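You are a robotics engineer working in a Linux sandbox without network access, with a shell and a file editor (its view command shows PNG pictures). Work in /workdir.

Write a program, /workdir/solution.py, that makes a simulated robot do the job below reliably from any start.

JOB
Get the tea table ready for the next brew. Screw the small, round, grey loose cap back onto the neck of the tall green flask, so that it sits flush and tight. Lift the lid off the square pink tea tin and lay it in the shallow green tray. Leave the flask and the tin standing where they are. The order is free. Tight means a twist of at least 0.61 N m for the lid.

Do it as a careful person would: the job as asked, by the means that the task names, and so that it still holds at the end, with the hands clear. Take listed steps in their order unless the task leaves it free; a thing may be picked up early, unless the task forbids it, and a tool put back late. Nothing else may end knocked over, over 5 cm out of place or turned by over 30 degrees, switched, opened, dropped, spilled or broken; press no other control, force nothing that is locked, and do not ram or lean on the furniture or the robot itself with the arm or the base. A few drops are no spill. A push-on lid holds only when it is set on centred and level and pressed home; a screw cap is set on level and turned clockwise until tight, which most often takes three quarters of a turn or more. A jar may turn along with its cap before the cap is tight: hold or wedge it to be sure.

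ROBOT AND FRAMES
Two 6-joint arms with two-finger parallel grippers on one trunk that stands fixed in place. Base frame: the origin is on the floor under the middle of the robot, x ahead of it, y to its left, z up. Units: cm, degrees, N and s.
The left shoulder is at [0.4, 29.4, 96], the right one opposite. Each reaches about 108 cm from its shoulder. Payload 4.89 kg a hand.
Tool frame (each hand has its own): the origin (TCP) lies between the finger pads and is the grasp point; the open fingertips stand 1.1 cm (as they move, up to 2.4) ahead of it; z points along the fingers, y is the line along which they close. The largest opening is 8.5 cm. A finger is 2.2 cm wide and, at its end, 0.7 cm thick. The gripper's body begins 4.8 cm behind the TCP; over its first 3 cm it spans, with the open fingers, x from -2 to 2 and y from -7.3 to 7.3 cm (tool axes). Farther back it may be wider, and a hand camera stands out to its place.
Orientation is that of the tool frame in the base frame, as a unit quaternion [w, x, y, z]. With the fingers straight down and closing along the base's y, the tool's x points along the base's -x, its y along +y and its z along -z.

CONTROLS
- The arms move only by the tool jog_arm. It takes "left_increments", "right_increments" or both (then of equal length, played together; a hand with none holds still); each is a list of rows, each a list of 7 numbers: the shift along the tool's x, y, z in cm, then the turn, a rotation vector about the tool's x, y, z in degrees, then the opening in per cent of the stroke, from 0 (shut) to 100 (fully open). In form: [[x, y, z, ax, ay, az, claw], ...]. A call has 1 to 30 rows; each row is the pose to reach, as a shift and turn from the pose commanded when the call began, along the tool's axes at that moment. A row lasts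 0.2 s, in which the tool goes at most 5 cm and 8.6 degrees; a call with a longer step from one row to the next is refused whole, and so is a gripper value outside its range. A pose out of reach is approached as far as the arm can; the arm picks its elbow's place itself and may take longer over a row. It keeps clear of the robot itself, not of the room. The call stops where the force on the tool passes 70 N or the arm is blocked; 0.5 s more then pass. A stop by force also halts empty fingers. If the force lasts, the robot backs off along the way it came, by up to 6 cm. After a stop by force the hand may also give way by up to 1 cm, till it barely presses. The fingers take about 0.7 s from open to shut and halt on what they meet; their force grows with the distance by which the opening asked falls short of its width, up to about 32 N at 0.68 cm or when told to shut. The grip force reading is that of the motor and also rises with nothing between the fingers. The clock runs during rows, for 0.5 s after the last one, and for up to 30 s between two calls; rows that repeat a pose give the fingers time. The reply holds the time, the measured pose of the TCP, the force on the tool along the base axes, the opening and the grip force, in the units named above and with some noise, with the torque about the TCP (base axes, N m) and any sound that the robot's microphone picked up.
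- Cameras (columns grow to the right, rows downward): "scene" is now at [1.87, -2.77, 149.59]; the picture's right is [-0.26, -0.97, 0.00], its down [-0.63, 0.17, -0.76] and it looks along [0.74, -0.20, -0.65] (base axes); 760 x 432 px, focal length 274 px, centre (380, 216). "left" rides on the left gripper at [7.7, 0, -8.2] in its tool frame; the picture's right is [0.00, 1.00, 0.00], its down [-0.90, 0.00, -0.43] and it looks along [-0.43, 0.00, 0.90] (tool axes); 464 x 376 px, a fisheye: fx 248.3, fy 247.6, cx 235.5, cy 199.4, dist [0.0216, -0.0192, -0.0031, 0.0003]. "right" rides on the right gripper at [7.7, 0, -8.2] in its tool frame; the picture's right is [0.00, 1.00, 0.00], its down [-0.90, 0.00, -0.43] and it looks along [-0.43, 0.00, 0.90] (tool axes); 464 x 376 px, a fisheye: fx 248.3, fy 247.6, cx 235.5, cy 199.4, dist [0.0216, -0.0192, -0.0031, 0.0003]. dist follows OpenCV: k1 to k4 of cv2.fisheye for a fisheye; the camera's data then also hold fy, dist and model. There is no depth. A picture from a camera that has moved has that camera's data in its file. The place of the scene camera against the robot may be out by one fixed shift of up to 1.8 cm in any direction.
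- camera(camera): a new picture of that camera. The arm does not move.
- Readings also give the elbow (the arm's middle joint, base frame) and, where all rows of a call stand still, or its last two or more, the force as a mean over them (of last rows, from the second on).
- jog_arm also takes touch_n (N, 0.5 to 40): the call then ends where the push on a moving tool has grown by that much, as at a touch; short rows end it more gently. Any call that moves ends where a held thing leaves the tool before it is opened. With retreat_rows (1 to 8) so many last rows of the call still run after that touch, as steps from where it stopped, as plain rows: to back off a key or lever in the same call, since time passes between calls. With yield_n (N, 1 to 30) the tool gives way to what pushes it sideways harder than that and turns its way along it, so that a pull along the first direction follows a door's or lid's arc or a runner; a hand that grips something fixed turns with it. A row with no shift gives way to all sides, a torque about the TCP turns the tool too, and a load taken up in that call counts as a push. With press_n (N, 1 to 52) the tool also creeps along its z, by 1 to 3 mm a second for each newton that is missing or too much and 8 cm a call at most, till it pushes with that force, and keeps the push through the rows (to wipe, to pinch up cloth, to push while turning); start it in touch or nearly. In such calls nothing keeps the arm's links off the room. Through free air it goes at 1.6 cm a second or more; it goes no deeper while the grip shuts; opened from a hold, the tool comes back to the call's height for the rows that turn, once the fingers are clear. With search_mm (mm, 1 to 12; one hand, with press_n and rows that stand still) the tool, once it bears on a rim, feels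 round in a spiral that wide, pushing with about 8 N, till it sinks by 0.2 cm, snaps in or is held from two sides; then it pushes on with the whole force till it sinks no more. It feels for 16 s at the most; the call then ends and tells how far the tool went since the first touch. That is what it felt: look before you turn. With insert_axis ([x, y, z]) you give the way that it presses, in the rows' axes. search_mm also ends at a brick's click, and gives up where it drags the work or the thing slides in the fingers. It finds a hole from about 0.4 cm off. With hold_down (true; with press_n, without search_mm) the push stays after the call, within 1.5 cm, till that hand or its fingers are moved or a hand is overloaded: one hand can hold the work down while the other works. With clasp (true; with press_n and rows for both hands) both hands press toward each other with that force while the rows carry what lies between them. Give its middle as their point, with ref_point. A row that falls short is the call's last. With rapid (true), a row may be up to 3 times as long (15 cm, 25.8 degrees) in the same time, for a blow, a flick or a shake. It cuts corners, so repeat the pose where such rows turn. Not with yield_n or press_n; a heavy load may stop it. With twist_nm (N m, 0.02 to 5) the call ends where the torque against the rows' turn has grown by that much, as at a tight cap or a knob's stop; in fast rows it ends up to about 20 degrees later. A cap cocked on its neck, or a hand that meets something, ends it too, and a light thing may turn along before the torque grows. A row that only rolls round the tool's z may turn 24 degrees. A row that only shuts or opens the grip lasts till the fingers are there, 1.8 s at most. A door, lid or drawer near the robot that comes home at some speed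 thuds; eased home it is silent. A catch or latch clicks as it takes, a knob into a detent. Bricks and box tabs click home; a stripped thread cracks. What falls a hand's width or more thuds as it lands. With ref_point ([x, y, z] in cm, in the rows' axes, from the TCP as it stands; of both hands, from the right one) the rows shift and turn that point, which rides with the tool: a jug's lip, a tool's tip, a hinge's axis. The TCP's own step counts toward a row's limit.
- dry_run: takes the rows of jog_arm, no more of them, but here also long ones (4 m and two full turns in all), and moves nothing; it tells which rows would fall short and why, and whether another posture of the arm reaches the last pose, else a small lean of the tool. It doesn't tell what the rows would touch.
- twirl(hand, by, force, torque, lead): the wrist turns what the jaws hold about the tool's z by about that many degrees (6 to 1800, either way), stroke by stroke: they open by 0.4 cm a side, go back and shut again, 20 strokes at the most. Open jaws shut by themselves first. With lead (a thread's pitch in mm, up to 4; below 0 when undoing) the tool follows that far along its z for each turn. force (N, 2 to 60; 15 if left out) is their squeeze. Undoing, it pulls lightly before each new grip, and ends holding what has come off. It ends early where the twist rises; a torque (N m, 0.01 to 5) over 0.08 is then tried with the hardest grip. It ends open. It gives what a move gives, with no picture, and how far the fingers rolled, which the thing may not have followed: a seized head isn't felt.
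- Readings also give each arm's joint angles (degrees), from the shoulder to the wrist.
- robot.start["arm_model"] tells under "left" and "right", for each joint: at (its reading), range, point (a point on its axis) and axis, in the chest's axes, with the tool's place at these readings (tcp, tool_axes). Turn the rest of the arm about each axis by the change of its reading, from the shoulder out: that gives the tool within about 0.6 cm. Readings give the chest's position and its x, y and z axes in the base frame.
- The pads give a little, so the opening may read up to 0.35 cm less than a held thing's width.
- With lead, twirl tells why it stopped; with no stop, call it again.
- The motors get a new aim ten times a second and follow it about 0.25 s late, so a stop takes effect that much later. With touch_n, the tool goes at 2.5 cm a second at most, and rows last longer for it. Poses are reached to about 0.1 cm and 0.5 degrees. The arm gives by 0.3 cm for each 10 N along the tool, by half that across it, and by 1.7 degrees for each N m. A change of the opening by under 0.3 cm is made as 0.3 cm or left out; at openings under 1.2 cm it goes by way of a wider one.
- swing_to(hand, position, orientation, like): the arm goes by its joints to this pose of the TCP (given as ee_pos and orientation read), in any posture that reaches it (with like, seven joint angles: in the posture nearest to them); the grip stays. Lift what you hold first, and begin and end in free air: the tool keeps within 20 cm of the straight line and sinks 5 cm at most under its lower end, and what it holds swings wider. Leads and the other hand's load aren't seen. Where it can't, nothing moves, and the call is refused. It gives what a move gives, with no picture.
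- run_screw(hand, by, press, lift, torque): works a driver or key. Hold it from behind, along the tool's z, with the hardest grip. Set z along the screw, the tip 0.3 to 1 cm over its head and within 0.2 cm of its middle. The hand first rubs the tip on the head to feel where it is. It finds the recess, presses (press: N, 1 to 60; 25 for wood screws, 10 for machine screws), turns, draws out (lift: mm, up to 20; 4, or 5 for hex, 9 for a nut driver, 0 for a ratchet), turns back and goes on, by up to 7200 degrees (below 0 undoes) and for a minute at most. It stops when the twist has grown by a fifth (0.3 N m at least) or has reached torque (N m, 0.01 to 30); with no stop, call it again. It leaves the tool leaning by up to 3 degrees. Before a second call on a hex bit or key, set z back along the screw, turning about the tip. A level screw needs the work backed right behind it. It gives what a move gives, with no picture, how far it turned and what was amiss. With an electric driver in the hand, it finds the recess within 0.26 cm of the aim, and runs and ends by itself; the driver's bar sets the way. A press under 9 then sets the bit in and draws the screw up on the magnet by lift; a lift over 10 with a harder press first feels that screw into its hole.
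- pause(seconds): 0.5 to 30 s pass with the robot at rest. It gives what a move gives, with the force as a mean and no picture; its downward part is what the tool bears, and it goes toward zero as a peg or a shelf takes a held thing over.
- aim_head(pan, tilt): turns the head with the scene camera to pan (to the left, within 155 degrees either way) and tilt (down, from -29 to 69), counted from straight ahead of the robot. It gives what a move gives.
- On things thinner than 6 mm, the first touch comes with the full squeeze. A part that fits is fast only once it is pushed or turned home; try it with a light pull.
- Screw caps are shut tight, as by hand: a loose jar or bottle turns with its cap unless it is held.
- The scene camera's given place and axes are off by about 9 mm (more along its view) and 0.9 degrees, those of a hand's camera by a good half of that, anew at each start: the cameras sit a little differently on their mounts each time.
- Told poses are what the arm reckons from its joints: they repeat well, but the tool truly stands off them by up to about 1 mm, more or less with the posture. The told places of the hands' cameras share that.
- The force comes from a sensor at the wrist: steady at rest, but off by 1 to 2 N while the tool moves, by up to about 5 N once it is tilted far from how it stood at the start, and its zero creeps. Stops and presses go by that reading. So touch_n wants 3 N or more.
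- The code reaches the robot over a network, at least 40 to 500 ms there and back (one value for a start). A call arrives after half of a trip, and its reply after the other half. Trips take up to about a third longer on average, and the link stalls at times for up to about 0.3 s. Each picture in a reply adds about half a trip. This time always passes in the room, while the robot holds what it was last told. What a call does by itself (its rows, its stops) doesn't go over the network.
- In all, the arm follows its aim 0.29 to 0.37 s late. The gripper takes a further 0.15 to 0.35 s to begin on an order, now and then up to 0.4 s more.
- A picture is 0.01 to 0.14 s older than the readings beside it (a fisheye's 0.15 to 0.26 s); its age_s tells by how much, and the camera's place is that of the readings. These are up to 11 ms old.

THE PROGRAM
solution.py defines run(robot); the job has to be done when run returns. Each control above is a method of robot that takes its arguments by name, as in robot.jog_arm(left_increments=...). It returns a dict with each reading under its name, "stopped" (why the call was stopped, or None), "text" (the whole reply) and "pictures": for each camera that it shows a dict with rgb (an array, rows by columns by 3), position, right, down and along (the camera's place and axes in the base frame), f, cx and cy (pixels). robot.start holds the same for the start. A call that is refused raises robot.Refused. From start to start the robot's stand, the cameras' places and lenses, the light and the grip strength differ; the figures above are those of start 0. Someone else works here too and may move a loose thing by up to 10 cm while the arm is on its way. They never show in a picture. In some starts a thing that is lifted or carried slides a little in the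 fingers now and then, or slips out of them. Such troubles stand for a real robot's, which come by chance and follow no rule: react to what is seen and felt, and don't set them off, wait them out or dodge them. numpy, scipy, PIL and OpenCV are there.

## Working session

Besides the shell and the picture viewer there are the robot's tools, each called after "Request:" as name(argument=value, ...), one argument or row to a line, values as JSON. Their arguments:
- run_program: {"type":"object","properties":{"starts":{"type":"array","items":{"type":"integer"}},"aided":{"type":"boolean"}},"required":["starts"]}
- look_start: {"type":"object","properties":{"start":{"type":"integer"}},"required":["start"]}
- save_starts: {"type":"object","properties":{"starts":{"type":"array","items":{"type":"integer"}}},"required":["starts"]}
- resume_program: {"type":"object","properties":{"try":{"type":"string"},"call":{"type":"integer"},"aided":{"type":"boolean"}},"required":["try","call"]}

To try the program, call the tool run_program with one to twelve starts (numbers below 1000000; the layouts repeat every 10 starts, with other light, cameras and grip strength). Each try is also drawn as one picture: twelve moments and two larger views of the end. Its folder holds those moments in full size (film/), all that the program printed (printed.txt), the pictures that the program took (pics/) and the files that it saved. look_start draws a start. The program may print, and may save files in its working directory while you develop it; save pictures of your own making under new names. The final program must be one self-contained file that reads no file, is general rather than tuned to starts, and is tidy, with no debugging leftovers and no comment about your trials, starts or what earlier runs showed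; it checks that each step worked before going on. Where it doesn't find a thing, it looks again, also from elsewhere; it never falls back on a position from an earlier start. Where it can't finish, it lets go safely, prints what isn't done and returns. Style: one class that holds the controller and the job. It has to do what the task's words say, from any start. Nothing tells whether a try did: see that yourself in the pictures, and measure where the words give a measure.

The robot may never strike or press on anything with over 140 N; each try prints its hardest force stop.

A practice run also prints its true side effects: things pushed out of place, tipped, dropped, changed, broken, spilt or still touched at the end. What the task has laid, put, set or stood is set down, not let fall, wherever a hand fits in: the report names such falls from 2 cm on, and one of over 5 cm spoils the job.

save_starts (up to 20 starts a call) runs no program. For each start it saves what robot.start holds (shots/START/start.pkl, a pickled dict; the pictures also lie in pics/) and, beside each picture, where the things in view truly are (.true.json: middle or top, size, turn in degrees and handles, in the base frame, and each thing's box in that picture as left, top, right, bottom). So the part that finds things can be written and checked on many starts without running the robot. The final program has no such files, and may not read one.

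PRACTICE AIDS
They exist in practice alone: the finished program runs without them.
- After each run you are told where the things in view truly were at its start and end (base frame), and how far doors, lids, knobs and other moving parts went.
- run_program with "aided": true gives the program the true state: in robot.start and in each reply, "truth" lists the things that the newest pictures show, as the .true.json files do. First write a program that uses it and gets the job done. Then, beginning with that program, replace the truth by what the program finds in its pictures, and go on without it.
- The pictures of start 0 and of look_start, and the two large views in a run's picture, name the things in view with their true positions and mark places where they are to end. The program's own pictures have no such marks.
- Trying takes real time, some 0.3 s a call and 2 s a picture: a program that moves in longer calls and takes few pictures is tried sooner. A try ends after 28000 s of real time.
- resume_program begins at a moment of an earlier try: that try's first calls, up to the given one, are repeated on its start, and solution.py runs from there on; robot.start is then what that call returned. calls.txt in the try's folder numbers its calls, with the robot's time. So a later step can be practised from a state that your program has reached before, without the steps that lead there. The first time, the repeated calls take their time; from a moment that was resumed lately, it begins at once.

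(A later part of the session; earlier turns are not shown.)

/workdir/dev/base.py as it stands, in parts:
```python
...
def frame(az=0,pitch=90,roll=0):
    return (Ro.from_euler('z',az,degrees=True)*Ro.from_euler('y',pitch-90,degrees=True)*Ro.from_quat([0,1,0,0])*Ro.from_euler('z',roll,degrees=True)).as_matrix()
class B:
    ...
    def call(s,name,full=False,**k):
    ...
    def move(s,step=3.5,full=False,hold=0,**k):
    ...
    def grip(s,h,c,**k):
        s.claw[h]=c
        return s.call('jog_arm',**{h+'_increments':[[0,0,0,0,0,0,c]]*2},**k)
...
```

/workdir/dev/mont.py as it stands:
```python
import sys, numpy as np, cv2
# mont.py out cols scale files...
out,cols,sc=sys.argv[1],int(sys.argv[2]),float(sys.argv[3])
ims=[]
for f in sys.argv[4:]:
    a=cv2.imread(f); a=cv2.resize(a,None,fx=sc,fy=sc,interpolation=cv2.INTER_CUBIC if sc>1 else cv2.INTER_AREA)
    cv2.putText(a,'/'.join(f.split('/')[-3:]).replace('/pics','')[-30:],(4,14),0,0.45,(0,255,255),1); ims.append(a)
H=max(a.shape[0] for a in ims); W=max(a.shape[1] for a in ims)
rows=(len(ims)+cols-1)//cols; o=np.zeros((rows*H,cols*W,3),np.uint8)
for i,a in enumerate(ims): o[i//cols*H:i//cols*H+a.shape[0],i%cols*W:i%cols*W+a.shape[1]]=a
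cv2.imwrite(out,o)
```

View /workdir/m.png

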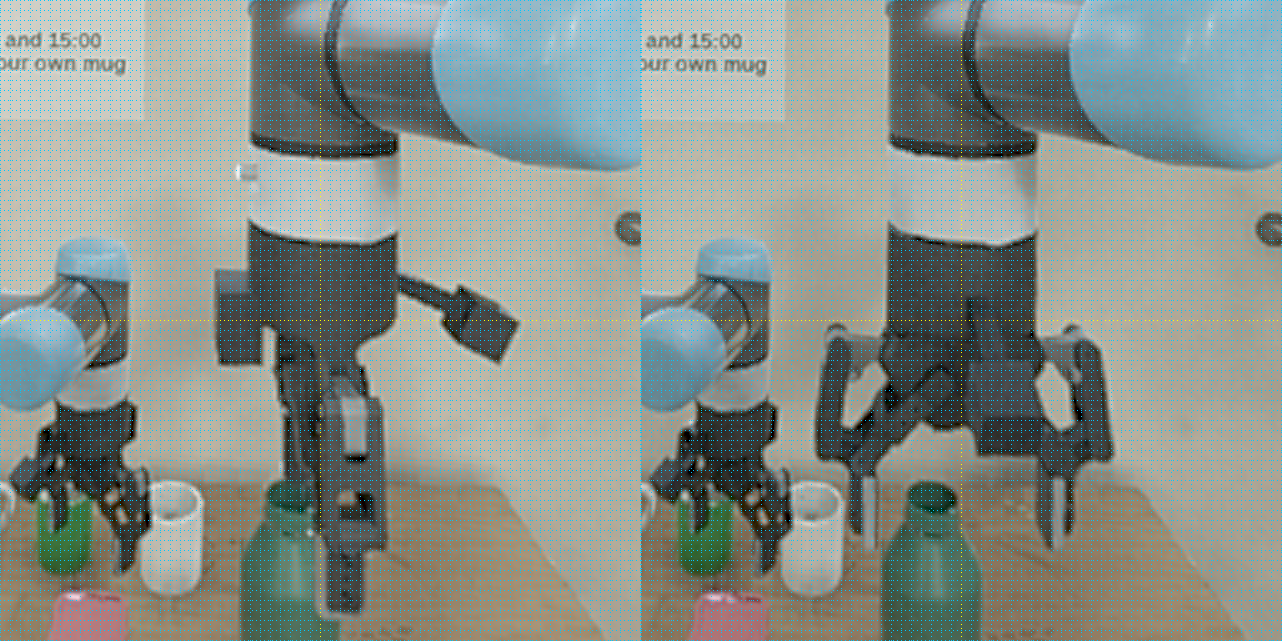

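```bash
cd /workdir; cat > dev/e5.py <<'E'
def tr(b,names):
    t=b.call('camera',camera='right')['truth']
    for x in t:
        if x['name'] in names: print('   TRUE',x['name'],x['centre'],x['size'][0],'yaw',x['yaw'],'tilt',x['tilt'],x['foot_top_z'])
def run(robot):
    b=B(robot)
    F=np.array([75,-15.]);T=np.array([77,5.]);C=np.array([80,-30.]); Y=np.array([73,22.])
    R=frame(-30,0); a=R[:,2]
    b.move(left=(np.r_[F,112]-a*18,R),right=([*C,112],frame()))
    b.move(left=(np.r_[F,102.5]-a*8,R),right=([*C,86],frame(),85))
    b.move(right=([*C,82.5],frame()),touch_n=5)
    b.grip('right',0)
    b.move(right=([*C,111],frame()))
    b.move(left=(np.r_[F,102.0],R),touch_n=4)
    b.grip('left',0)
    b.move(right=([*F,110],frame(0,90,-100)))
    b.move(right=([F[0]+.2,F[1]+.1,108.5],frame(0,90,-100)))
    tr(b,('lid','tea flask'))
    b.call('jog_arm',right_increments=[[0,0,0,0,0,0,0]]*10,press_n=8,search_mm=5)
    tr(b,('lid','tea flask'))
    for i in range(8):
        r=b.call('jog_arm',right_increments=[[0,0,0,0,0,8*(k+1),0] for k in range(4)],press_n=8,twist_nm=0.8)
        print('    L',r['left_ee_pos'],r['left_force'],r['left_torque'],r['left_gripper_width'],r['right_joint angles'][-1])
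        tr(b,('lid','tea flask'))
        if r['stopped']: break
E
cat dev/base.py dev/e5.py > solution.py
```

```text
(no output)
```

Request:
run_program(
  starts=[0],
  aided=true,
)

```text
start 0: the program ran to its end; ended at 54 s after 28 calls; force stops 0; side effects: tea flask is still touched; tea flask/cap is still touched; picture: runs/006_start0/film.png
truly, at the start (base frame, cm): tea flask middle [75.0, -15.0, 92.9], turned 0.0 degrees; tea tin middle [77.0, 5.0, 85.6], turned 0.0 degrees
truly, at the end (base frame, cm): tea flask middle [75.1, -15.2, 92.9], turned -1.0 degrees; tea tin middle [77.0, 5.0, 85.6], turned 0.0 degrees; lid middle [75.0, -15.4, 105.3], turned -154.0 degrees; lid middle [77.0, 5.0, 90.7], turned 0.0 degrees; mug middle [100.0, -3.0, 84.7], turned 20.0 degrees; first aid drawer middle [72.0, -14.5, 66.8], slid to 0.0 (shut 0.0, open 31.2); mug middle [103.0, 10.0, 84.7], turned -20.0 degrees; kit tray middle [73.0, 22.0, 81.5], turned 0.0 degrees
truly, parts that move: first aid drawer slides from 0 (shut) to 312 (open) mm: 0 at the start, 0 to 0 on the way, 0 at the end
5, -15.18, 102.87] [0.4, -6.2, 14.3] [-0.1, -0.08, -0.2] 6.76 37.4
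--20 camera {'camera': 'right'} t None stopped None pics ['right']
   TRUE tea flask [75.0, -15.2, 92.9] 10.0 yaw 0.0 tilt 1 [80.0, 105.9]
   TRUE lid [75.0, -15.4, 105.4] 5.8 yaw -27.0 tilt 1 [104.5, 106.4]
   TRUE lid [77.0, 5.0, 90.7] 8.2 yaw 0.0 tilt 0 [89.8, 91.6]
--21 jog_arm {'press_n': 8, 'twist_nm': 0.8} t 49.5 stopped None pics []
     right [74.97, -15.41, 106.96] [0.0, 0.492, 0.871, 0.003] F [4.6, 8.0, 8.1] T [0.2, 0.21, 0.04] w 5.72 g 31.6
    L [74.73, -15.15, 102.87] [0.0, -5.2, 14.4] [-0.09, -0.15, -0.27] 6.76 69.5
--22 camera {'camera': 'right'} t None stopped None pics ['right']
   TRUE tea flask [75.0, -15.2, 92.9] 10.0 yaw 0.0 tilt 1 [80.0, 105.9]
   TRUE lid [74.9, -15.3, 105.4] 5.8 yaw -59.0 tilt 1 [104.5, 106.4]
   TRUE lid [77.0, 5.0, 90.7] 8.2 yaw 0.0 tilt 0 [89.8, 91.6]
--23 jog_arm {'press_n': 8, 'twist_nm': 0.8} t 51.1 stopped None pics []
     right [74.96, -15.41, 106.94] [-0.002, 0.711, 0.703, 0.003] F [3.8, 8.0, 7.4] T [0.23, 0.03, 0.04] w 5.72 g 32.0
    L [74.74, -15.15, 102.87] [-0.5, -5.4, 14.1] [-0.15, 0.02, -0.18] 6.76 101.2
--24 camera {'camera': 'right'} t None stopped None pics ['right']
   TRUE tea flask [75.0, -15.2, 92.9] 10.0 yaw 0.0 tilt 1 [80.0, 105.9]
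   TRUE lid [75.0, -15.3, 105.4] 5.8 yaw -91.0 tilt 1 [104.4, 106.3]
   TRUE lid [77.0, 5.0, 90.7] 8.2 yaw 0.0 tilt 0 [89.8, 91.6]
--25 jog_arm {'press_n': 8, 'twist_nm': 0.8} t 52.7 stopped None pics []
     right [74.98, -15.4, 106.9] [-0.004, 0.878, 0.478, 0.002] F [1.3, 8.5, 8.2] T [0.19, 0.09, 0.06] w 5.72 g 31.4
    L [74.78, -15.14, 102.87] [0.8, -5.4, 14.3] [-0.14, -0.05, -0.16] 6.76 133.4
--26 camera {'camera': 'right'} t None stopped None pics ['right']
   TRUE tea flask [75.0, -15.2, 92.9] 10.0 yaw 0.0 tilt 1 [80.0, 105.9]
   TRUE lid [75.0, -15.3, 105.3] 5.8 yaw -123.0 tilt 1 [104.4, 106.3]
   TRUE lid [77.0, 5.0, 90.7] 8.2 yaw 0.0 tilt 0 [89.8, 91.6]
--27 jog_arm {'press_n': 8, 'twist_nm': 0.8} t 54.2 stopped None pics []
     right [74.96, -15.42, 106.86] [-0.005, 0.974, 0.226, 0.002] F [1.6, 7.5, 7.3] T [0.22, 0.08, 0.54] w 5.72 g 31.3
    L [74.8, -15.19, 102.88] [1.2, -5.0, 14.0] [-0.23, -0.16, -0.44] 6.76 164.3
--28 camera {'camera': 'right'} t None stopped None pics ['right']
   TRUE tea flask [75.1, -15.2, 92.9] 10.0 yaw -1.0 tilt 1 [80.0, 105.9]
   TRUE lid [75.0, -15.4, 105.3] 5.8 yaw -154.0 tilt 1 [104.4, 106.2]
   TRUE lid [77.0, 5.0, 90.7] 8.2 yaw 0.0 tilt 0 [89.8, 91.6]
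```

```bash
cd /workdir; R=$(ls -d runs/* | tail -1); grep -v -e joint -e elbow -e chest -e 'camera {' $R/printed.txt | cut -c1-300 | sed -n 13,50p; python3 dev/mont.py m.png 3 1 $(ls $R/pics/*.png | grep -v -e 000_ -e scene | sed -n '1p;2p;$p')
```

```text
--6 jog_arm {'touch_n': 4} t 16.6 stopped None pics []
     left [75.0, -15.02, 101.98] [0.684, 0.181, 0.682, -0.184] F [2.2, -0.7, -0.7] T [-0.17, -0.03, -0.03] w 8.52 g 0.1
--7 jog_arm {} t 18.9 stopped None pics []
     left [74.89, -14.95, 102.54] [0.686, 0.182, 0.68, -0.184] F [1.0, -0.7, 7.1] T [-0.15, -0.12, 0.02] w 7.12 g 30.0
--8 jog_arm {} t 22.6 stopped None pics []
     right [75.06, -14.93, 110.06] [0.0, 0.767, -0.642, -0.001] F [0.0, -0.4, 0.0] T [0.07, 0.01, -0.01] w 5.72 g 31.5
--9 jog_arm {} t 23.5 stopped None pics []
     right [75.17, -14.97, 108.45] [0.0, 0.767, -0.642, -0.001] F [-0.4, -0.1, 0.2] T [0.02, -0.04, 0.01] w 5.72 g 31.1
   TRUE tea flask [75.0, -15.0, 92.9] 10.0 yaw 0.0 tilt 0 [80.0, 105.8]
   TRUE lid [75.2, -15.0, 106.9] 5.8 yaw 100.0 tilt 0 [106.0, 107.8]
   TRUE lid [77.0, 5.0, 90.7] 8.2 yaw 0.0 tilt 0 [89.8, 91.6]
--11 jog_arm {'press_n': 8, 'search_mm': 5} t 41.6 stopped None pics []
     right [75.01, -15.35, 107.16] [-0.009, 0.771, -0.636, 0.0] F [3.0, 11.1, 7.3] T [0.35, -0.2, -0.06] w 5.72 g 31.4
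     | the right tool went since the first touch: [-0.08, -0.36, 0.02]
   TRUE tea flask [75.0, -15.2, 92.9] 10.0 yaw 0.0 tilt 1 [80.0, 105.9]
   TRUE lid [75.0, -15.4, 105.6] 5.8 yaw 101.0 tilt 1 [104.6, 106.5]
   TRUE lid [77.0, 5.0, 90.7] 8.2 yaw 0.0 tilt 0 [89.8, 91.6]
--13 jog_arm {'press_n': 8, 'twist_nm': 0.8} t 43.2 stopped None pics []
     right [75.0, -15.39, 107.13] [0.008, -0.568, 0.823, 0.0] F [3.5, 10.0, 6.7] T [0.19, -0.15, 0.03] w 5.72 g 31.5
    L [74.77, -15.2, 102.89] [0.1, -6.9, 14.6] [0.02, -0.19, -0.12] 6.8 -58.7
   TRUE tea flask [75.0, -15.2, 92.9] 10.0 yaw 0.0 tilt 1 [80.0, 105.9]
   TRUE lid [75.0, -15.4, 105.6] 5.8 yaw 69.0 tilt 1 [104.6, 106.5]
   TRUE lid [77.0, 5.0, 90.7] 8.2 yaw 0.0 tilt 0 [89.8, 91.6]
--15 jog_arm {'press_n': 8, 'twist_nm': 0.8} t 44.7 stopped None pics []
     right [74.98, -15.4, 107.09] [0.006, -0.319, 0.948, 0.002] F [4.6, 10.4, 7.5] T [0.06, -0.07, 0.04] w 5.72 g 31.9
    L [74.73, -15.22, 102.88] [-0.1, -7.2, 14.6] [-0.02, -0.21, -0.2] 6.76 -26.7
   TRUE tea flask [75.0, -15.2, 92.9] 10.0 yaw 0.0 tilt 1 [80.0, 105.9]
   TRUE lid [74.9, -15.4, 105.5] 5.8 yaw 37.0 tilt 1 [104.6, 106.5]
   TRUE lid [77.0, 5.0, 90.7] 8.2 yaw 0.0 tilt 0 [89.8, 91.6]
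--17 jog_arm {'press_n': 8, 'twist_nm': 0.8} t 46.3 stopped None pics []
     right [75.0, -15.39, 107.04] [0.002, -0.046, 0.999, 0.004] F [5.1, 8.5, 6.7] T [0.13, -0.03, 0.05] w 5.72 g 31.9
    L [74.73, -15.19, 102.88] [-0.7, -5.7, 14.5] [-0.06, -0.12, -0.18] 6.76 5.2
   TRUE tea flask [75.0, -15.2, 92.9] 10.0 yaw 0.0 tilt 1 [80.0, 105.9]
   TRUE lid [74.9, -15.4, 105.5] 5.8 yaw 5.0 tilt 1 [104.5, 106.4]
   TRUE lid [77.0, 5.0, 90.7] 8.2 yaw 0.0 tilt 0 [89.8, 91.6]
--19 jog_arm {'press_n': 8, 'twist_nm': 0.8} t 47.9 stopped None pics []
     right [75.0, -15.41, 107.0] [0.001, 0.233, 0.973, 0.003] F [2.5, 9.1, 7.7] T [0.12, 0.14, 0.05] w 5.72 g 31.7
    L [74.75, -15.18, 102.87] [0.4, -6.2, 14.3] [-0.1, -0.08, -0.2] 6.76 37.4
```

View /workdir/m.png

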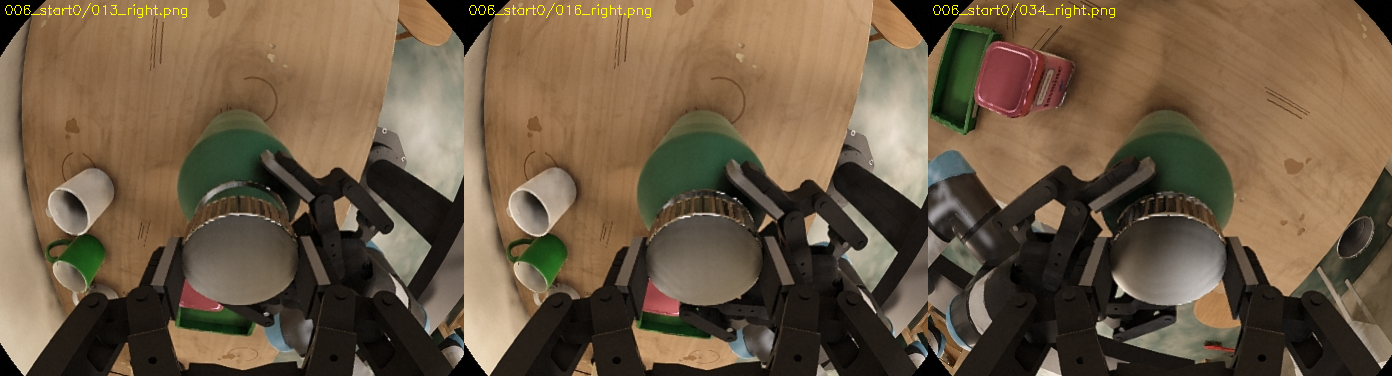

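```bash
cd /workdir; cat > dev/e6.py <<'E'
def tr(b,names=('lid','tea flask')):
    t=b.call('camera',camera='right')['truth']
    print('   TRUE',[(x['centre'],x['yaw'],x['tilt'],x['foot_top_z']) for x in t if x['name'] in names and x['size'][0]!=8.2])
def run(robot):
    b=B(robot)
    F=np.array([75,-15.]);T=np.array([77,5.]);C=np.array([80,-30.]); Y=np.array([73,22.])
    R=frame(-30,0); a=R[:,2]
    b.move(left=(np.r_[F,112]-a*18,R),right=([*C,112],frame()))
    b.move(left=(np.r_[F,102.5]-a*8,R),right=([*C,86],frame(),85))
    b.move(right=([*C,82.5],frame()),touch_n=5)
    b.grip('right',0)
    b.move(right=([*C,111],frame()))
    b.move(left=(np.r_[F,101.7],R),touch_n=4)
    b.grip('left',0)
    Q=frame(0,90,-160)
    b.move(right=([*F,110],Q))
    for d in (0.8,0.6,0.45,0.3,0.15,0):
        b.move(right=([F[0]+d,F[1],109],Q))
        b.move(right=([F[0]+d,F[1],106.6],Q),touch_n=5,step=0.2)
        r=b.call('jog_arm',right_increments=[[0,0,0,0,0,0,0]]*5,press_n=8)
        tr(b)
        if d: b.move(right=([F[0]+d,F[1],109],Q))
    for i,t in enumerate([112,112,12]+[4]*12):
        n=int(np.ceil(t/8))
        r=b.call('jog_arm',right_increments=[[0,0,0,0,0,t*(k+1)/n,0] for k in range(n)],press_n=8)
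        print('    L',r['left_ee_pos'],r['left_force'],r['left_torque'],r['left_gripper_width'],r['right_joint angles'][-1])
        tr(b)
        if r['stopped']: break
E
cat dev/base.py dev/e6.py > solution.py
```

```text
(no output)
```

Request:
run_program(
  starts=[0],
  aided=true,
)

```text
start 0: the program ran to its end; ended at 77 s after 67 calls; force stops 0; side effects: tea flask is still touched; tea flask/cap is still touched; picture: runs/007_start0/film.png
truly, at the start (base frame, cm): tea flask middle [75.0, -15.0, 92.9], turned 0.0 degrees; tea tin middle [77.0, 5.0, 85.6], turned 0.0 degrees
truly, at the end (base frame, cm): tea flask middle [75.0, -15.0, 92.9], turned -3.0 degrees; tea tin middle [77.0, 5.0, 85.6], turned 0.0 degrees; lid middle [75.0, -14.9, 106.2], turned -123.0 degrees; lid middle [77.0, 5.0, 90.7], turned 0.0 degrees; mug middle [100.0, -3.0, 84.7], turned 20.0 degrees; first aid drawer middle [72.0, -14.5, 66.8], slid to 0.0 (shut 0.0, open 31.2); mug middle [103.0, 10.0, 84.7], turned -20.0 degrees; kit tray middle [73.0, 22.0, 81.5], turned 0.0 degrees
truly, parts that move: first aid drawer slides from 0 (shut) to 312 (open) mm: 0 at the start, 0 to 0 on the way, 0 at the end
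ight [74.96, -14.93, 107.65] [-0.001, 0.788, 0.616, 0.001] F [-0.9, 0.9, 7.9] T [0.11, -0.15, 0.11] w 5.72 g 31.7
    L [74.59, -14.81, 104.11] [1.9, -1.1, 3.0] [-0.09, 0.04, -0.23] 5.44 114.8
--57 camera {'camera': 'right'} t None stopped None pics ['right']
   TRUE [([75.0, -15.0, 92.9], -3.0, 0, [80.0, 105.8]), ([75.0, -14.9, 106.2], -103.0, 1, [105.2, 107.2])]
--58 jog_arm {'press_n': 8} t 72.9 stopped None pics []
     right [74.99, -14.92, 107.65] [0.002, 0.808, 0.588, 0.002] F [-2.4, 0.2, 7.8] T [0.11, -0.15, 0.1] w 5.72 g 32.0
    L [74.61, -14.8, 104.11] [2.7, -0.7, 3.3] [-0.12, 0.07, -0.22] 5.44 118.9
--59 camera {'camera': 'right'} t None stopped None pics ['right']
   TRUE [([75.0, -15.0, 92.9], -3.0, 0, [80.0, 105.8]), ([75.0, -14.9, 106.2], -107.0, 1, [105.2, 107.2])]
--60 jog_arm {'press_n': 8} t 73.8 stopped None pics []
     right [74.96, -14.91, 107.64] [-0.001, 0.829, 0.559, 0.003] F [-2.7, -0.1, 7.2] T [0.09, -0.14, 0.1] w 5.72 g 32.0
    L [74.6, -14.8, 104.11] [3.7, -0.2, 2.9] [-0.18, -0.03, -0.28] 5.44 122.8
--61 camera {'camera': 'right'} t None stopped None pics ['right']
   TRUE [([75.0, -15.0, 92.9], -3.0, 0, [80.0, 105.8]), ([75.0, -14.9, 106.2], -111.0, 1, [105.2, 107.2])]
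--62 jog_arm {'press_n': 8} t 75.0 stopped None pics []
     right [74.93, -14.89, 107.62] [0.001, 0.847, 0.531, 0.002] F [-2.9, 0.6, 7.6] T [0.07, -0.18, 0.11] w 5.72 g 32.0
    L [74.61, -14.8, 104.11] [3.0, -0.9, 2.1] [-0.15, -0.02, -0.18] 5.44 126.8
--63 camera {'camera': 'right'} t None stopped None pics ['right']
   TRUE [([75.0, -15.0, 92.9], -3.0, 0, [80.0, 105.8]), ([74.9, -14.9, 106.2], -115.0, 1, [105.2, 107.1])]
--64 jog_arm {'press_n': 8} t 76.0 stopped None pics []
     right [74.97, -14.88, 107.62] [0.0, 0.865, 0.501, 0.003] F [-3.1, 0.3, 8.9] T [0.11, -0.21, 0.11] w 5.72 g 31.9
    L [74.61, -14.81, 104.11] [3.0, -0.7, 2.9] [-0.16, -0.01, -0.23] 5.44 130.8
--65 camera {'camera': 'right'} t None stopped None pics ['right']
   TRUE [([75.0, -15.0, 92.9], -3.0, 0, [80.0, 105.8]), ([75.0, -14.9, 106.2], -119.0, 1, [105.2, 107.1])]
--66 jog_arm {'press_n': 8} t 76.9 stopped None pics []
     right [74.96, -14.91, 107.61] [0.001, 0.882, 0.47, 0.001] F [0.0, 0.6, 7.2] T [0.1, -0.17, 0.1] w 5.72 g 31.4
    L [74.58, -14.82, 104.11] [1.7, -0.9, 2.4] [-0.15, -0.06, -0.2] 5.44 134.9
--67 camera {'camera': 'right'} t None stopped None pics ['right']
   TRUE [([75.0, -15.0, 92.9], -3.0, 0, [80.0, 105.8]), ([75.0, -14.9, 106.2], -123.0, 1, [105.2, 107.1])]
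```

```bash
cd /workdir; R=$(ls -d runs/* | tail -1); grep -v -e joint -e elbow -e chest -e 'camera {' -e 'stopped in' -e '^--' $R/printed.txt | cut -c1-150 | sed -n 8,70p
```

```text
     left [74.93, -15.04, 101.68] [0.682, 0.186, 0.683, -0.184] F [2.2, -0.3, -1.1] T [-0.2, -0.09, -0.07] w 8.52 g 0.0
     left [74.84, -14.96, 102.18] [0.684, 0.184, 0.681, -0.184] F [0.0, 0.9, 7.5] T [-0.16, -0.05, 0.0] w 7.48 g 30.9
     right [75.0, -14.97, 109.99] [0.001, 0.985, -0.173, 0.003] F [-0.2, -0.2, 0.1] T [0.03, -0.04, -0.01] w 5.72 g 31.9
     right [75.82, -15.1, 108.99] [0.0, 0.985, -0.173, -0.002] F [0.3, -0.1, 0.3] T [0.01, 0.06, 0.0] w 5.72 g 31.9
     right [75.83, -14.98, 108.24] [0.0, 0.985, -0.173, -0.001] F [0.0, -0.2, 0.5] T [0.03, -0.02, 0.01] w 5.72 g 31.4
     right [75.83, -14.98, 108.22] [0.001, 0.985, -0.174, 0.0] F [0.1, -0.2, 7.7] T [-0.05, 0.01, -0.02] w 5.72 g 31.4
   TRUE [([75.0, -15.0, 92.9], 0.0, 0, [80.0, 105.8]), ([75.8, -15.0, 106.7], 160.0, 0, [105.8, 107.6])]
     right [75.74, -15.05, 108.53] [0.0, 0.985, -0.174, -0.002] F [-0.4, -0.6, -0.1] T [0.1, -0.05, -0.02] w 5.72 g 31.4
     right [75.63, -15.05, 109.1] [0.0, 0.985, -0.174, -0.001] F [-0.4, -0.3, -0.7] T [0.06, -0.05, -0.03] w 5.72 g 31.3
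     right [75.68, -14.99, 108.26] [0.0, 0.985, -0.174, -0.002] F [-0.2, 0.2, 0.1] T [-0.02, -0.03, 0.02] w 5.72 g 32.0
     right [75.64, -14.99, 108.26] [-0.002, 0.985, -0.173, 0.0] F [0.8, 0.0, 8.0] T [-0.18, 0.08, 0.04] w 5.72 g 31.7
   TRUE [([75.0, -15.0, 92.9], 0.0, 0, [80.0, 105.8]), ([75.6, -15.0, 106.7], 160.0, 0, [105.8, 107.6])]
     right [75.63, -14.98, 108.56] [-0.002, 0.985, -0.173, 0.0] F [0.4, 0.0, -0.3] T [0.02, 0.06, -0.03] w 5.72 g 31.9
     right [75.42, -14.97, 108.99] [0.003, 0.984, -0.176, 0.0] F [0.0, -0.1, -0.4] T [0.03, 0.02, 0.0] w 5.72 g 31.3
     right [75.4, -15.04, 108.22] [0.002, 0.984, -0.176, 0.001] F [-0.2, -0.3, 0.4] T [0.07, -0.05, -0.01] w 5.72 g 31.7
     right [75.44, -15.01, 108.21] [0.002, 0.984, -0.176, 0.0] F [-2.2, -0.2, 7.1] T [0.03, 0.14, -0.01] w 5.72 g 31.6
   TRUE [([75.0, -15.0, 92.9], 0.0, 0, [80.0, 105.8]), ([75.4, -15.0, 106.7], 160.0, 0, [105.8, 107.6])]
     right [75.5, -15.02, 108.62] [-0.002, 0.985, -0.172, 0.001] F [-0.1, 0.0, -1.1] T [0.01, 0.0, -0.01] w 5.72 g 31.4
     right [75.26, -14.97, 108.92] [-0.002, 0.985, -0.172, 0.0] F [0.1, 0.1, -0.6] T [0.0, 0.02, -0.02] w 5.72 g 31.9
     right [75.29, -14.95, 108.22] [0.002, 0.985, -0.172, -0.001] F [0.2, -0.2, 0.5] T [0.03, 0.02, 0.0] w 5.72 g 31.2
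     right [75.25, -14.94, 108.21] [0.004, 0.985, -0.172, -0.001] F [0.8, -0.4, 7.4] T [-0.01, 0.14, 0.0] w 5.72 g 31.3
   TRUE [([75.0, -15.0, 92.9], 0.0, 0, [80.0, 105.8]), ([75.2, -15.0, 106.7], 160.0, 0, [105.8, 107.6])]
     right [75.31, -15.12, 108.52] [-0.001, 0.984, -0.176, -0.001] F [-0.4, -0.3, -0.2] T [0.06, -0.04, -0.02] w 5.72 g 31.7
     right [75.16, -14.95, 109.03] [-0.001, 0.985, -0.172, 0.004] F [0.3, 0.1, -0.4] T [0.0, 0.04, -0.01] w 5.72 g 31.6
     right [75.14, -14.92, 108.24] [-0.001, 0.985, -0.172, 0.0] F [0.0, -0.3, 0.3] T [0.02, -0.06, -0.01] w 5.72 g 31.5
     right [75.13, -14.92, 108.21] [0.001, 0.985, -0.172, 0.002] F [0.0, 0.0, 7.3] T [-0.14, 0.0, 0.0] w 5.72 g 31.6
   TRUE [([75.0, -15.0, 92.9], 0.0, 0, [80.0, 105.8]), ([75.1, -14.9, 106.7], 160.0, 0, [105.8, 107.6])]
     right [75.19, -15.06, 108.53] [-0.004, 0.984, -0.176, -0.003] F [-0.4, -0.1, -0.4] T [0.02, -0.05, -0.02] w 5.72 g 31.6
     right [74.96, -14.99, 109.07] [0.001, 0.985, -0.172, 0.002] F [-0.1, 0.4, -0.5] T [-0.04, 0.0, -0.02] w 5.72 g 31.0
     right [74.97, -15.02, 107.63] [0.002, 0.985, -0.172, 0.001] F [-0.1, 0.0, 1.3] T [-0.03, -0.05, 0.01] w 5.72 g 31.2
     right [74.97, -15.02, 107.61] [0.001, 0.985, -0.175, 0.001] F [0.0, 0.2, 8.2] T [-0.07, -0.06, -0.06] w 5.72 g 31.4
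   TRUE [([75.0, -15.0, 92.9], 0.0, 0, [80.0, 105.8]), ([75.0, -15.0, 106.1], 160.0, 0, [105.2, 107.0])]
     right [75.03, -15.05, 107.56] [0.004, -0.409, 0.912, -0.001] F [2.5, -1.5, 7.0] T [-0.01, -0.16, 0.14] w 5.72 g 31.4
    L [74.53, -14.81, 104.08] [0.3, -0.1, 2.4] [-0.09, -0.03, -0.43] 5.48 -37.3
   TRUE [([75.0, -15.1, 92.9], -2.0, 0, [80.0, 105.8]), ([75.1, -15.0, 106.0], 49.0, 3, [104.9, 107.1])]
     right [74.93, -14.88, 107.64] [0.0, 0.529, 0.849, 0.003] F [-2.8, 0.2, 9.2] T [0.14, -0.1, 0.14] w 5.72 g 31.9
    L [74.63, -14.79, 104.11] [3.3, 0.0, 2.8] [-0.08, 0.04, -0.3] 5.44 74.9
   TRUE [([75.0, -15.0, 92.9], -3.0, 0, [80.0, 105.8]), ([74.9, -14.8, 106.2], -63.0, 2, [105.1, 107.2])]
     right [74.97, -14.93, 107.65] [0.001, 0.614, 0.789, 0.003] F [-1.8, 1.3, 9.5] T [0.15, -0.16, 0.14] w 5.72 g 32.0
    L [74.59, -14.81, 104.11] [2.0, -1.1, 2.4] [-0.12, -0.02, -0.2] 5.44 86.7
   TRUE [([75.0, -15.0, 92.9], -3.0, 0, [80.0, 105.8]), ([75.0, -14.9, 106.2], -74.0, 2, [105.2, 107.2])]
     right [74.94, -14.92, 107.66] [0.003, 0.641, 0.768, 0.003] F [-0.8, -0.8, 7.7] T [0.14, -0.15, 0.09] w 5.72 g 31.8
    L [74.58, -14.81, 104.11] [1.8, -0.2, 2.2] [-0.15, -0.03, -0.22] 5.44 90.8
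   TRUE [([75.0, -15.0, 92.9], -3.0, 0, [80.0, 105.8]), ([75.0, -14.9, 106.2], -78.0, 2, [105.1, 107.2])]
     right [74.96, -14.92, 107.67] [0.0, 0.668, 0.744, 0.002] F [-2.8, -0.1, 7.7] T [0.08, -0.14, 0.09] w 5.72 g 32.0
    L [74.61, -14.8, 104.11] [2.2, -0.1, 2.6] [-0.11, 0.06, -0.23] 5.44 94.8
   TRUE [([75.0, -15.0, 92.9], -3.0, 0, [80.0, 105.8]), ([75.0, -14.9, 106.2], -83.0, 2, [105.2, 107.2])]
     right [74.89, -14.92, 107.67] [0.002, 0.693, 0.721, 0.003] F [-1.7, 1.8, 7.5] T [0.13, -0.17, 0.1] w 5.72 g 31.6
    L [74.59, -14.82, 104.11] [2.0, -0.5, 2.5] [-0.13, -0.04, -0.26] 5.44 98.7
   TRUE [([75.0, -15.0, 92.9], -3.0, 0, [80.0, 105.8]), ([74.9, -14.9, 106.2], -86.0, 2, [105.2, 107.2])]
     right [74.93, -14.88, 107.67] [0.001, 0.717, 0.697, 0.002] F [-2.0, 0.3, 10.0] T [0.17, -0.09, 0.13] w 5.72 g 31.9
    L [74.6, -14.81, 104.11] [2.7, -0.8, 2.7] [-0.12, 0.01, -0.19] 5.44 102.8
   TRUE [([75.0, -15.0, 92.9], -3.0, 0, [80.0, 105.8]), ([74.9, -14.9, 106.2], -90.0, 2, [105.2, 107.2])]
     right [74.96, -14.91, 107.67] [0.0, 0.743, 0.669, 0.004] F [-0.8, 1.5, 7.4] T [0.2, -0.13, 0.11] w 5.72 g 32.3
    L [74.59, -14.82, 104.11] [2.2, -1.0, 3.1] [-0.09, 0.04, -0.22] 5.44 106.9
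   TRUE [([75.0, -15.0, 92.9], -3.0, 0, [80.0, 105.8]), ([75.0, -14.9, 106.2], -95.0, 2, [105.2, 107.2])]
     right [74.97, -14.92, 107.65] [0.0, 0.766, 0.643, 0.003] F [-2.6, 0.0, 8.5] T [0.15, -0.16, 0.11] w 5.72 g 32.3
    L [74.61, -14.8, 104.11] [2.4, -0.6, 3.1] [-0.08, 0.08, -0.2] 5.44 110.8
   TRUE [([75.0, -15.0, 92.9], -3.0, 0, [80.0, 105.8]), ([75.0, -14.9, 106.2], -99.0, 1, [105.2, 107.2])]
     right [74.96, -14.93, 107.65] [-0.001, 0.788, 0.616, 0.001] F [-0.9, 0.9, 7.9] T [0.11, -0.15, 0.11] w 5.72 g 31.7
    L [74.59, -14.81, 104.11] [1.9, -1.1, 3.0] [-0.09, 0.04, -0.23] 5.44 114.8
   TRUE [([75.0, -15.0, 92.9], -3.0, 0, [80.0, 105.8]), ([75.0, -14.9, 106.2], -103.0, 1, [105.2, 107.2])]
     right [74.99, -14.92, 107.65] [0.002, 0.808, 0.588, 0.002] F [-2.4, 0.2, 7.8] T [0.11, -0.15, 0.1] w 5.72 g 32.0
```

```bash
cd /workdir; cat > dev/e7.py <<'E'
def tr(b,names=('lid','tea flask')):
    t=b.call('camera',camera='right')['truth']; r=b.last
    print('    L',r['left_ee_pos'],r['left_force'],r['left_torque'],r['left_gripper_width'],r['left_grip_force'],r['right_joint angles'][-1])
    print('   TRUE',[(x['centre'],x['yaw'],x['tilt'],x['foot_top_z']) for x in t if x['name'] in names and x['size'][0]!=8.2])
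def run(robot):
    b=B(robot)
    F=np.array([75,-15.]);T=np.array([77,5.]);C=np.array([80,-30.]); Y=np.array([73,22.])
    R=frame(-30,0); a=R[:,2]
    b.move(left=(np.r_[F,112]-a*18,R),right=([*C,112],frame()))
    b.move(left=(np.r_[F,102.5]-a*8,R),right=([*C,86],frame(),85))
    b.move(right=([*C,82.5],frame()),touch_n=5)
    b.grip('right',0)
    b.move(right=([*C,111],frame()))
    b.move(left=(np.r_[F,102.0],R),touch_n=4)
    b.grip('left',80); tr(b)
    for k in range(2):
        b.call('jog_arm',left_increments=[[0.3,0,0,0,0,0,80]]*2); tr(b)
    Q=frame(0,90,-170)
    b.move(right=([*F,110],Q))
    b.move(right=([F[0]+.3,F[1]-.2,108.7],Q))
    b.call('jog_arm',right_increments=[[0,0,0,0,0,0,0]]*3,press_n=6); tr(b)
    b.call('jog_arm',right_increments=[[0,0,0,0,0,0,0]]*3,press_n=8,search_mm=6); tr(b)
    for i,t in enumerate([112,112,12]+[4]*14):
        n=int(np.ceil(t/8))
        r=b.call('jog_arm',right_increments=[[0,0,0,0,0,t*(k+1)/n,0] for k in range(n)],press_n=8)
        tr(b)
        if r['stopped']: break
E
cat dev/base.py dev/e7.py > solution.py
```

```text
(no output)
```

Request:
run_program(
  starts=[0],
  aided=true,
)

```text
start 0: the program ran to its end; ended at 54 s after 38 calls; force stops 0; side effects: tea flask is still touched; tea flask/cap is still touched; picture: runs/008_start0/film.png
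truly, at the start (base frame, cm): tea flask middle [75.0, -15.0, 92.9], turned 0.0 degrees; tea tin middle [77.0, 5.0, 85.6], turned 0.0 degrees
truly, at the end (base frame, cm): tea flask middle [75.0, -15.0, 92.9], turned -9.0 degrees; tea tin middle [77.0, 5.0, 85.6], turned 0.0 degrees; lid middle [75.0, -15.0, 105.3], turned -93.0 degrees; lid middle [77.0, 5.0, 90.7], turned 0.0 degrees; mug middle [100.0, -3.0, 84.7], turned 20.0 degrees; first aid drawer middle [72.0, -14.5, 66.8], slid to 0.0 (shut 0.0, open 31.2); mug middle [103.0, 10.0, 84.7], turned -20.0 degrees; kit tray middle [73.0, 22.0, 81.5], turned 0.0 degrees
truly, parts that move: first aid drawer slides from 0 (shut) to 312 (open) mm: 0 at the start, 0 to 0 on the way, 0 at the end
-0.17, -0.04, -0.11] 7.16 16.8 83.6
   TRUE [([75.0, -15.0, 92.9], 0.0, 0, [80.0, 105.8]), ([75.0, -15.0, 105.3], -72.0, 0, [104.4, 106.2])]
--29 jog_arm {'press_n': 8} t 48.2 stopped None pics []
     right [75.05, -15.11, 106.82] [0.004, 0.618, 0.786, -0.001] F [-1.2, -1.9, 7.9] T [-0.15, 0.17, 0.26] w 5.72 g 31.4
--30 camera {'camera': 'right'} t None stopped None pics ['right']
    L [74.91, -14.98, 102.5] [1.6, 0.4, 2.7] [-0.13, -0.01, -0.2] 7.16 16.3 87.3
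   TRUE [([75.0, -15.0, 92.9], 0.0, 0, [80.0, 105.8]), ([75.0, -15.0, 105.3], -76.0, 0, [104.4, 106.2])]
--31 jog_arm {'press_n': 8} t 49.1 stopped None pics []
     right [75.03, -15.09, 106.82] [0.004, 0.644, 0.765, -0.001] F [-1.1, -1.7, 8.0] T [-0.02, 0.17, 0.36] w 5.72 g 31.7
--32 camera {'camera': 'right'} t None stopped None pics ['right']
    L [74.91, -14.95, 102.58] [0.5, 2.1, 3.9] [-0.15, 0.07, -0.33] 7.08 17.0 91.2
   TRUE [([75.0, -15.0, 92.9], -1.0, 0, [80.0, 105.8]), ([75.0, -15.0, 105.3], -80.0, 0, [104.4, 106.2])]
--33 jog_arm {'press_n': 8} t 50.8 stopped None pics []
     right [75.03, -15.09, 106.81] [0.004, 0.668, 0.744, -0.002] F [-0.2, -0.2, 7.2] T [-0.03, 0.03, 0.51] w 5.72 g 32.5
--34 camera {'camera': 'right'} t None stopped None pics ['right']
    L [74.92, -14.95, 102.63] [1.6, 0.7, 4.9] [-0.16, 0.0, -0.41] 7.04 17.6 94.8
   TRUE [([75.0, -15.0, 92.9], -2.0, 0, [80.0, 105.8]), ([75.0, -15.0, 105.3], -84.0, 0, [104.4, 106.2])]
--35 jog_arm {'press_n': 8} t 52.4 stopped None pics []
     right [75.04, -15.07, 106.81] [0.003, 0.695, 0.719, 0.001] F [0.0, -0.4, 7.6] T [-0.14, 0.14, 0.49] w 5.72 g 32.0
--36 camera {'camera': 'right'} t None stopped None pics ['right']
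    L [74.9, -14.93, 102.74] [1.3, 0.0, 8.6] [-0.18, -0.05, -0.28] 6.88 30.1 99.0
   TRUE [([75.0, -15.0, 92.9], -5.0, 0, [80.0, 105.8]), ([75.0, -15.0, 105.3], -88.0, 0, [104.4, 106.2])]
--37 jog_arm {'press_n': 8} t 53.8 stopped stopped in row 1 (left hand): the held thing left the tool; the commanded pose is now the measured one pics []
     right [75.04, -15.09, 106.81] [0.003, 0.724, 0.69, 0.001] F [1.1, 0.1, 0.5] T [0.0, 0.01, -0.05] w 5.72 g 31.6
     | stopped in row 1 (left hand): the held thing left the tool; the commanded pose is now the measured one
--38 camera {'camera': 'right'} t None stopped None pics ['right']
    L [74.94, -14.93, 102.32] [2.1, 0.3, 0.8] [-0.15, -0.03, 0.02] 7.24 14.2 103.8
   TRUE [([75.0, -15.0, 92.9], -9.0, 0, [80.0, 105.8]), ([75.0, -15.0, 105.3], -93.0, 0, [104.4, 106.2])]
```

```bash
cd /workdir; R=$(ls -d runs/* | tail -1); grep -v -e joint -e elbow -e chest -e 'camera {' -e 'stopped in' -e '^--' $R/printed.txt | cut -c1-150 | sed -n 9,52p
```

```text
     left [74.95, -14.97, 102.31] [0.686, 0.18, 0.681, -0.184] F [1.0, 1.4, 4.5] T [-0.1, -0.04, -0.03] w 7.36 g 23.1
    L [74.95, -14.97, 102.31] [1.0, 1.4, 4.5] [-0.1, -0.04, -0.03] 7.36 23.1 -1.1
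   TRUE [([75.0, -15.0, 92.9], 0.0, 0, [80.0, 105.8]), ([79.9, -30.0, 109.5], 0.0, 0, [108.6, 110.4])]
     left [74.94, -14.95, 102.3] [0.686, 0.18, 0.68, -0.185] F [1.2, 1.8, 9.9] T [-0.15, -0.01, -0.01] w 7.36 g 18.5
    L [74.94, -14.95, 102.3] [1.2, 1.8, 9.9] [-0.15, -0.01, -0.01] 7.36 18.5 -1.1
   TRUE [([75.0, -15.0, 92.9], 0.0, 0, [80.0, 105.8]), ([79.9, -30.0, 109.5], 0.0, 0, [108.6, 110.4])]
     left [74.93, -14.95, 102.3] [0.687, 0.18, 0.679, -0.185] F [2.1, 1.4, 15.3] T [-0.19, 0.02, 0.1] w 7.36 g 18.7
    L [74.93, -14.95, 102.3] [2.1, 1.4, 15.3] [-0.19, 0.02, 0.1] 7.36 18.7 -1.1
   TRUE [([75.0, -15.0, 92.9], 0.0, 0, [80.0, 105.8]), ([79.9, -30.0, 109.5], 0.0, 0, [108.6, 110.5])]
     right [74.98, -15.07, 110.07] [-0.002, 0.996, -0.087, 0.0] F [-0.3, -0.7, -0.3] T [0.08, -0.03, -0.02] w 5.72 g 32.3
     right [75.28, -15.12, 108.75] [0.001, 0.996, -0.087, 0.0] F [-0.4, -0.2, -0.1] T [0.03, -0.05, 0.0] w 5.72 g 31.2
     right [75.28, -15.15, 108.25] [0.0, 0.996, -0.088, 0.0] F [0.6, -0.6, 5.3] T [0.07, 0.05, 0.0] w 5.72 g 31.9
    L [74.93, -14.95, 102.3] [2.5, 2.0, 15.3] [-0.03, -0.14, -0.16] 7.36 18.8 -159.2
   TRUE [([75.0, -15.0, 92.9], 0.0, 0, [80.0, 105.8]), ([75.3, -15.2, 106.7], 170.0, 0, [105.8, 107.6])]
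     right [74.98, -15.03, 107.08] [0.002, 0.997, -0.078, 0.003] F [-1.6, 0.2, 1.0] T [0.11, -0.01, 0.01] w 5.72 g 31.5
     | the right tool went since the first touch: [-0.3, 0.12, -1.16]
    L [74.97, -14.99, 102.45] [1.8, -0.3, 3.8] [-0.06, 0.09, -0.04] 7.24 15.1 -160.0
   TRUE [([75.0, -15.0, 92.9], 0.0, 0, [80.0, 105.8]), ([75.0, -15.0, 105.6], 171.0, 0, [104.6, 106.5])]
     right [75.04, -14.99, 106.96] [-0.001, -0.494, 0.87, -0.002] F [1.8, 0.4, 7.6] T [0.07, 0.38, 0.06] w 5.72 g 32.4
    L [74.92, -14.98, 102.47] [0.8, 0.0, 3.4] [-0.12, 0.0, -0.15] 7.2 18.1 -48.2
   TRUE [([75.0, -15.0, 92.9], 0.0, 0, [80.0, 105.8]), ([75.0, -15.0, 105.4], 59.0, 0, [104.5, 106.3])]
     right [75.06, -15.09, 106.85] [0.005, 0.444, 0.896, -0.002] F [2.9, -2.5, 7.6] T [-0.02, 0.33, 0.05] w 5.72 g 31.6
    L [74.92, -14.97, 102.48] [-0.7, 0.8, 3.0] [-0.12, -0.05, -0.08] 7.2 17.6 63.8
   TRUE [([75.0, -15.0, 92.9], 0.0, 0, [80.0, 105.8]), ([75.0, -15.0, 105.3], -53.0, 0, [104.4, 106.2])]
     right [75.05, -15.11, 106.83] [0.005, 0.536, 0.844, -0.002] F [1.8, -1.3, 8.3] T [-0.32, 0.23, 0.06] w 5.72 g 31.8
    L [74.92, -14.97, 102.49] [1.3, 0.5, 3.8] [-0.14, 0.04, -0.11] 7.16 16.8 75.8
   TRUE [([75.0, -15.0, 92.9], 0.0, 0, [80.0, 105.8]), ([75.0, -15.0, 105.3], -65.0, 0, [104.4, 106.2])]
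     right [75.04, -15.11, 106.83] [0.005, 0.566, 0.824, -0.002] F [0.8, -2.1, 8.1] T [-0.16, 0.25, 0.03] w 5.72 g 32.5
    L [74.92, -14.97, 102.5] [2.0, 0.0, 3.5] [-0.18, -0.01, 0.01] 7.16 16.9 80.0
   TRUE [([75.0, -15.0, 92.9], 0.0, 0, [80.0, 105.8]), ([75.0, -15.0, 105.3], -69.0, 0, [104.4, 106.2])]
     right [75.04, -15.11, 106.82] [0.005, 0.592, 0.806, -0.001] F [2.4, -2.0, 7.4] T [-0.23, 0.24, 0.14] w 5.72 g 32.3
    L [74.9, -14.98, 102.5] [0.6, 1.0, 3.8] [-0.17, -0.04, -0.11] 7.16 16.8 83.6
   TRUE [([75.0, -15.0, 92.9], 0.0, 0, [80.0, 105.8]), ([75.0, -15.0, 105.3], -72.0, 0, [104.4, 106.2])]
     right [75.05, -15.11, 106.82] [0.004, 0.618, 0.786, -0.001] F [-1.2, -1.9, 7.9] T [-0.15, 0.17, 0.26] w 5.72 g 31.4
    L [74.91, -14.98, 102.5] [1.6, 0.4, 2.7] [-0.13, -0.01, -0.2] 7.16 16.3 87.3
   TRUE [([75.0, -15.0, 92.9], 0.0, 0, [80.0, 105.8]), ([75.0, -15.0, 105.3], -76.0, 0, [104.4, 106.2])]
     right [75.03, -15.09, 106.82] [0.004, 0.644, 0.765, -0.001] F [-1.1, -1.7, 8.0] T [-0.02, 0.17, 0.36] w 5.72 g 31.7
    L [74.91, -14.95, 102.58] [0.5, 2.1, 3.9] [-0.15, 0.07, -0.33] 7.08 17.0 91.2
   TRUE [([75.0, -15.0, 92.9], -1.0, 0, [80.0, 105.8]), ([75.0, -15.0, 105.3], -80.0, 0, [104.4, 106.2])]
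     right [75.03, -15.09, 106.81] [0.004, 0.668, 0.744, -0.002] F [-0.2, -0.2, 7.2] T [-0.03, 0.03, 0.51] w 5.72 g 32.5
    L [74.92, -14.95, 102.63] [1.6, 0.7, 4.9] [-0.16, 0.0, -0.41] 7.04 17.6 94.8
   TRUE [([75.0, -15.0, 92.9], -2.0, 0, [80.0, 105.8]), ([75.0, -15.0, 105.3], -84.0, 0, [104.4, 106.2])]
     right [75.04, -15.07, 106.81] [0.003, 0.695, 0.719, 0.001] F [0.0, -0.4, 7.6] T [-0.14, 0.14, 0.49] w 5.72 g 32.0
    L [74.9, -14.93, 102.74] [1.3, 0.0, 8.6] [-0.18, -0.05, -0.28] 6.88 30.1 99.0
```

```bash
cd /workdir; cat > dev/e8.py <<'E'
def tr(b,names=('lid','tea flask')):
    t=b.call('camera',camera='right')['truth']; r=b.last
    print('    L',r['left_ee_pos'],r['left_force'],r['left_torque'][2],r['left_gripper_width'],r['left_grip_force'],'R',r['right_ee_pos'][2],r['right_force'],r['right_torque'][2],r['right_joint angles'][-1],'TRUE',[(x['yaw'],x['foot_top_z'][1]) for x in t if x['name'] in names and x['size'][0]!=8.2])
def run(robot):
    b=B(robot)
    b.call('jog_arm',left_increments=[[0.6,0,0,0,0,0,80]]*2); tr(b)
    b.grip('left',0); tr(b)
    b.call('jog_arm',left_increments=[[0.5,0,0,0,0,0,0]]*2); tr(b)
    for i,t in enumerate([5]*18):
        n=int(np.ceil(t/8))
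        r=b.call('jog_arm',right_increments=[[0,0,0,0,0,t*(k+1)/n,0] for k in range(n)],press_n=15)
        tr(b)
        if r['stopped']: break
E
cat dev/base.py dev/e8.py > solution.py; sed -n 20,26p runs/008_start0/calls.txt
```

```text
20 40.3 s camera
21 43.8 s jog_arm
22 43.9 s camera
23 45.1 s jog_arm
24 45.1 s camera
25 46.0 s jog_arm
26 46.1 s camera
```

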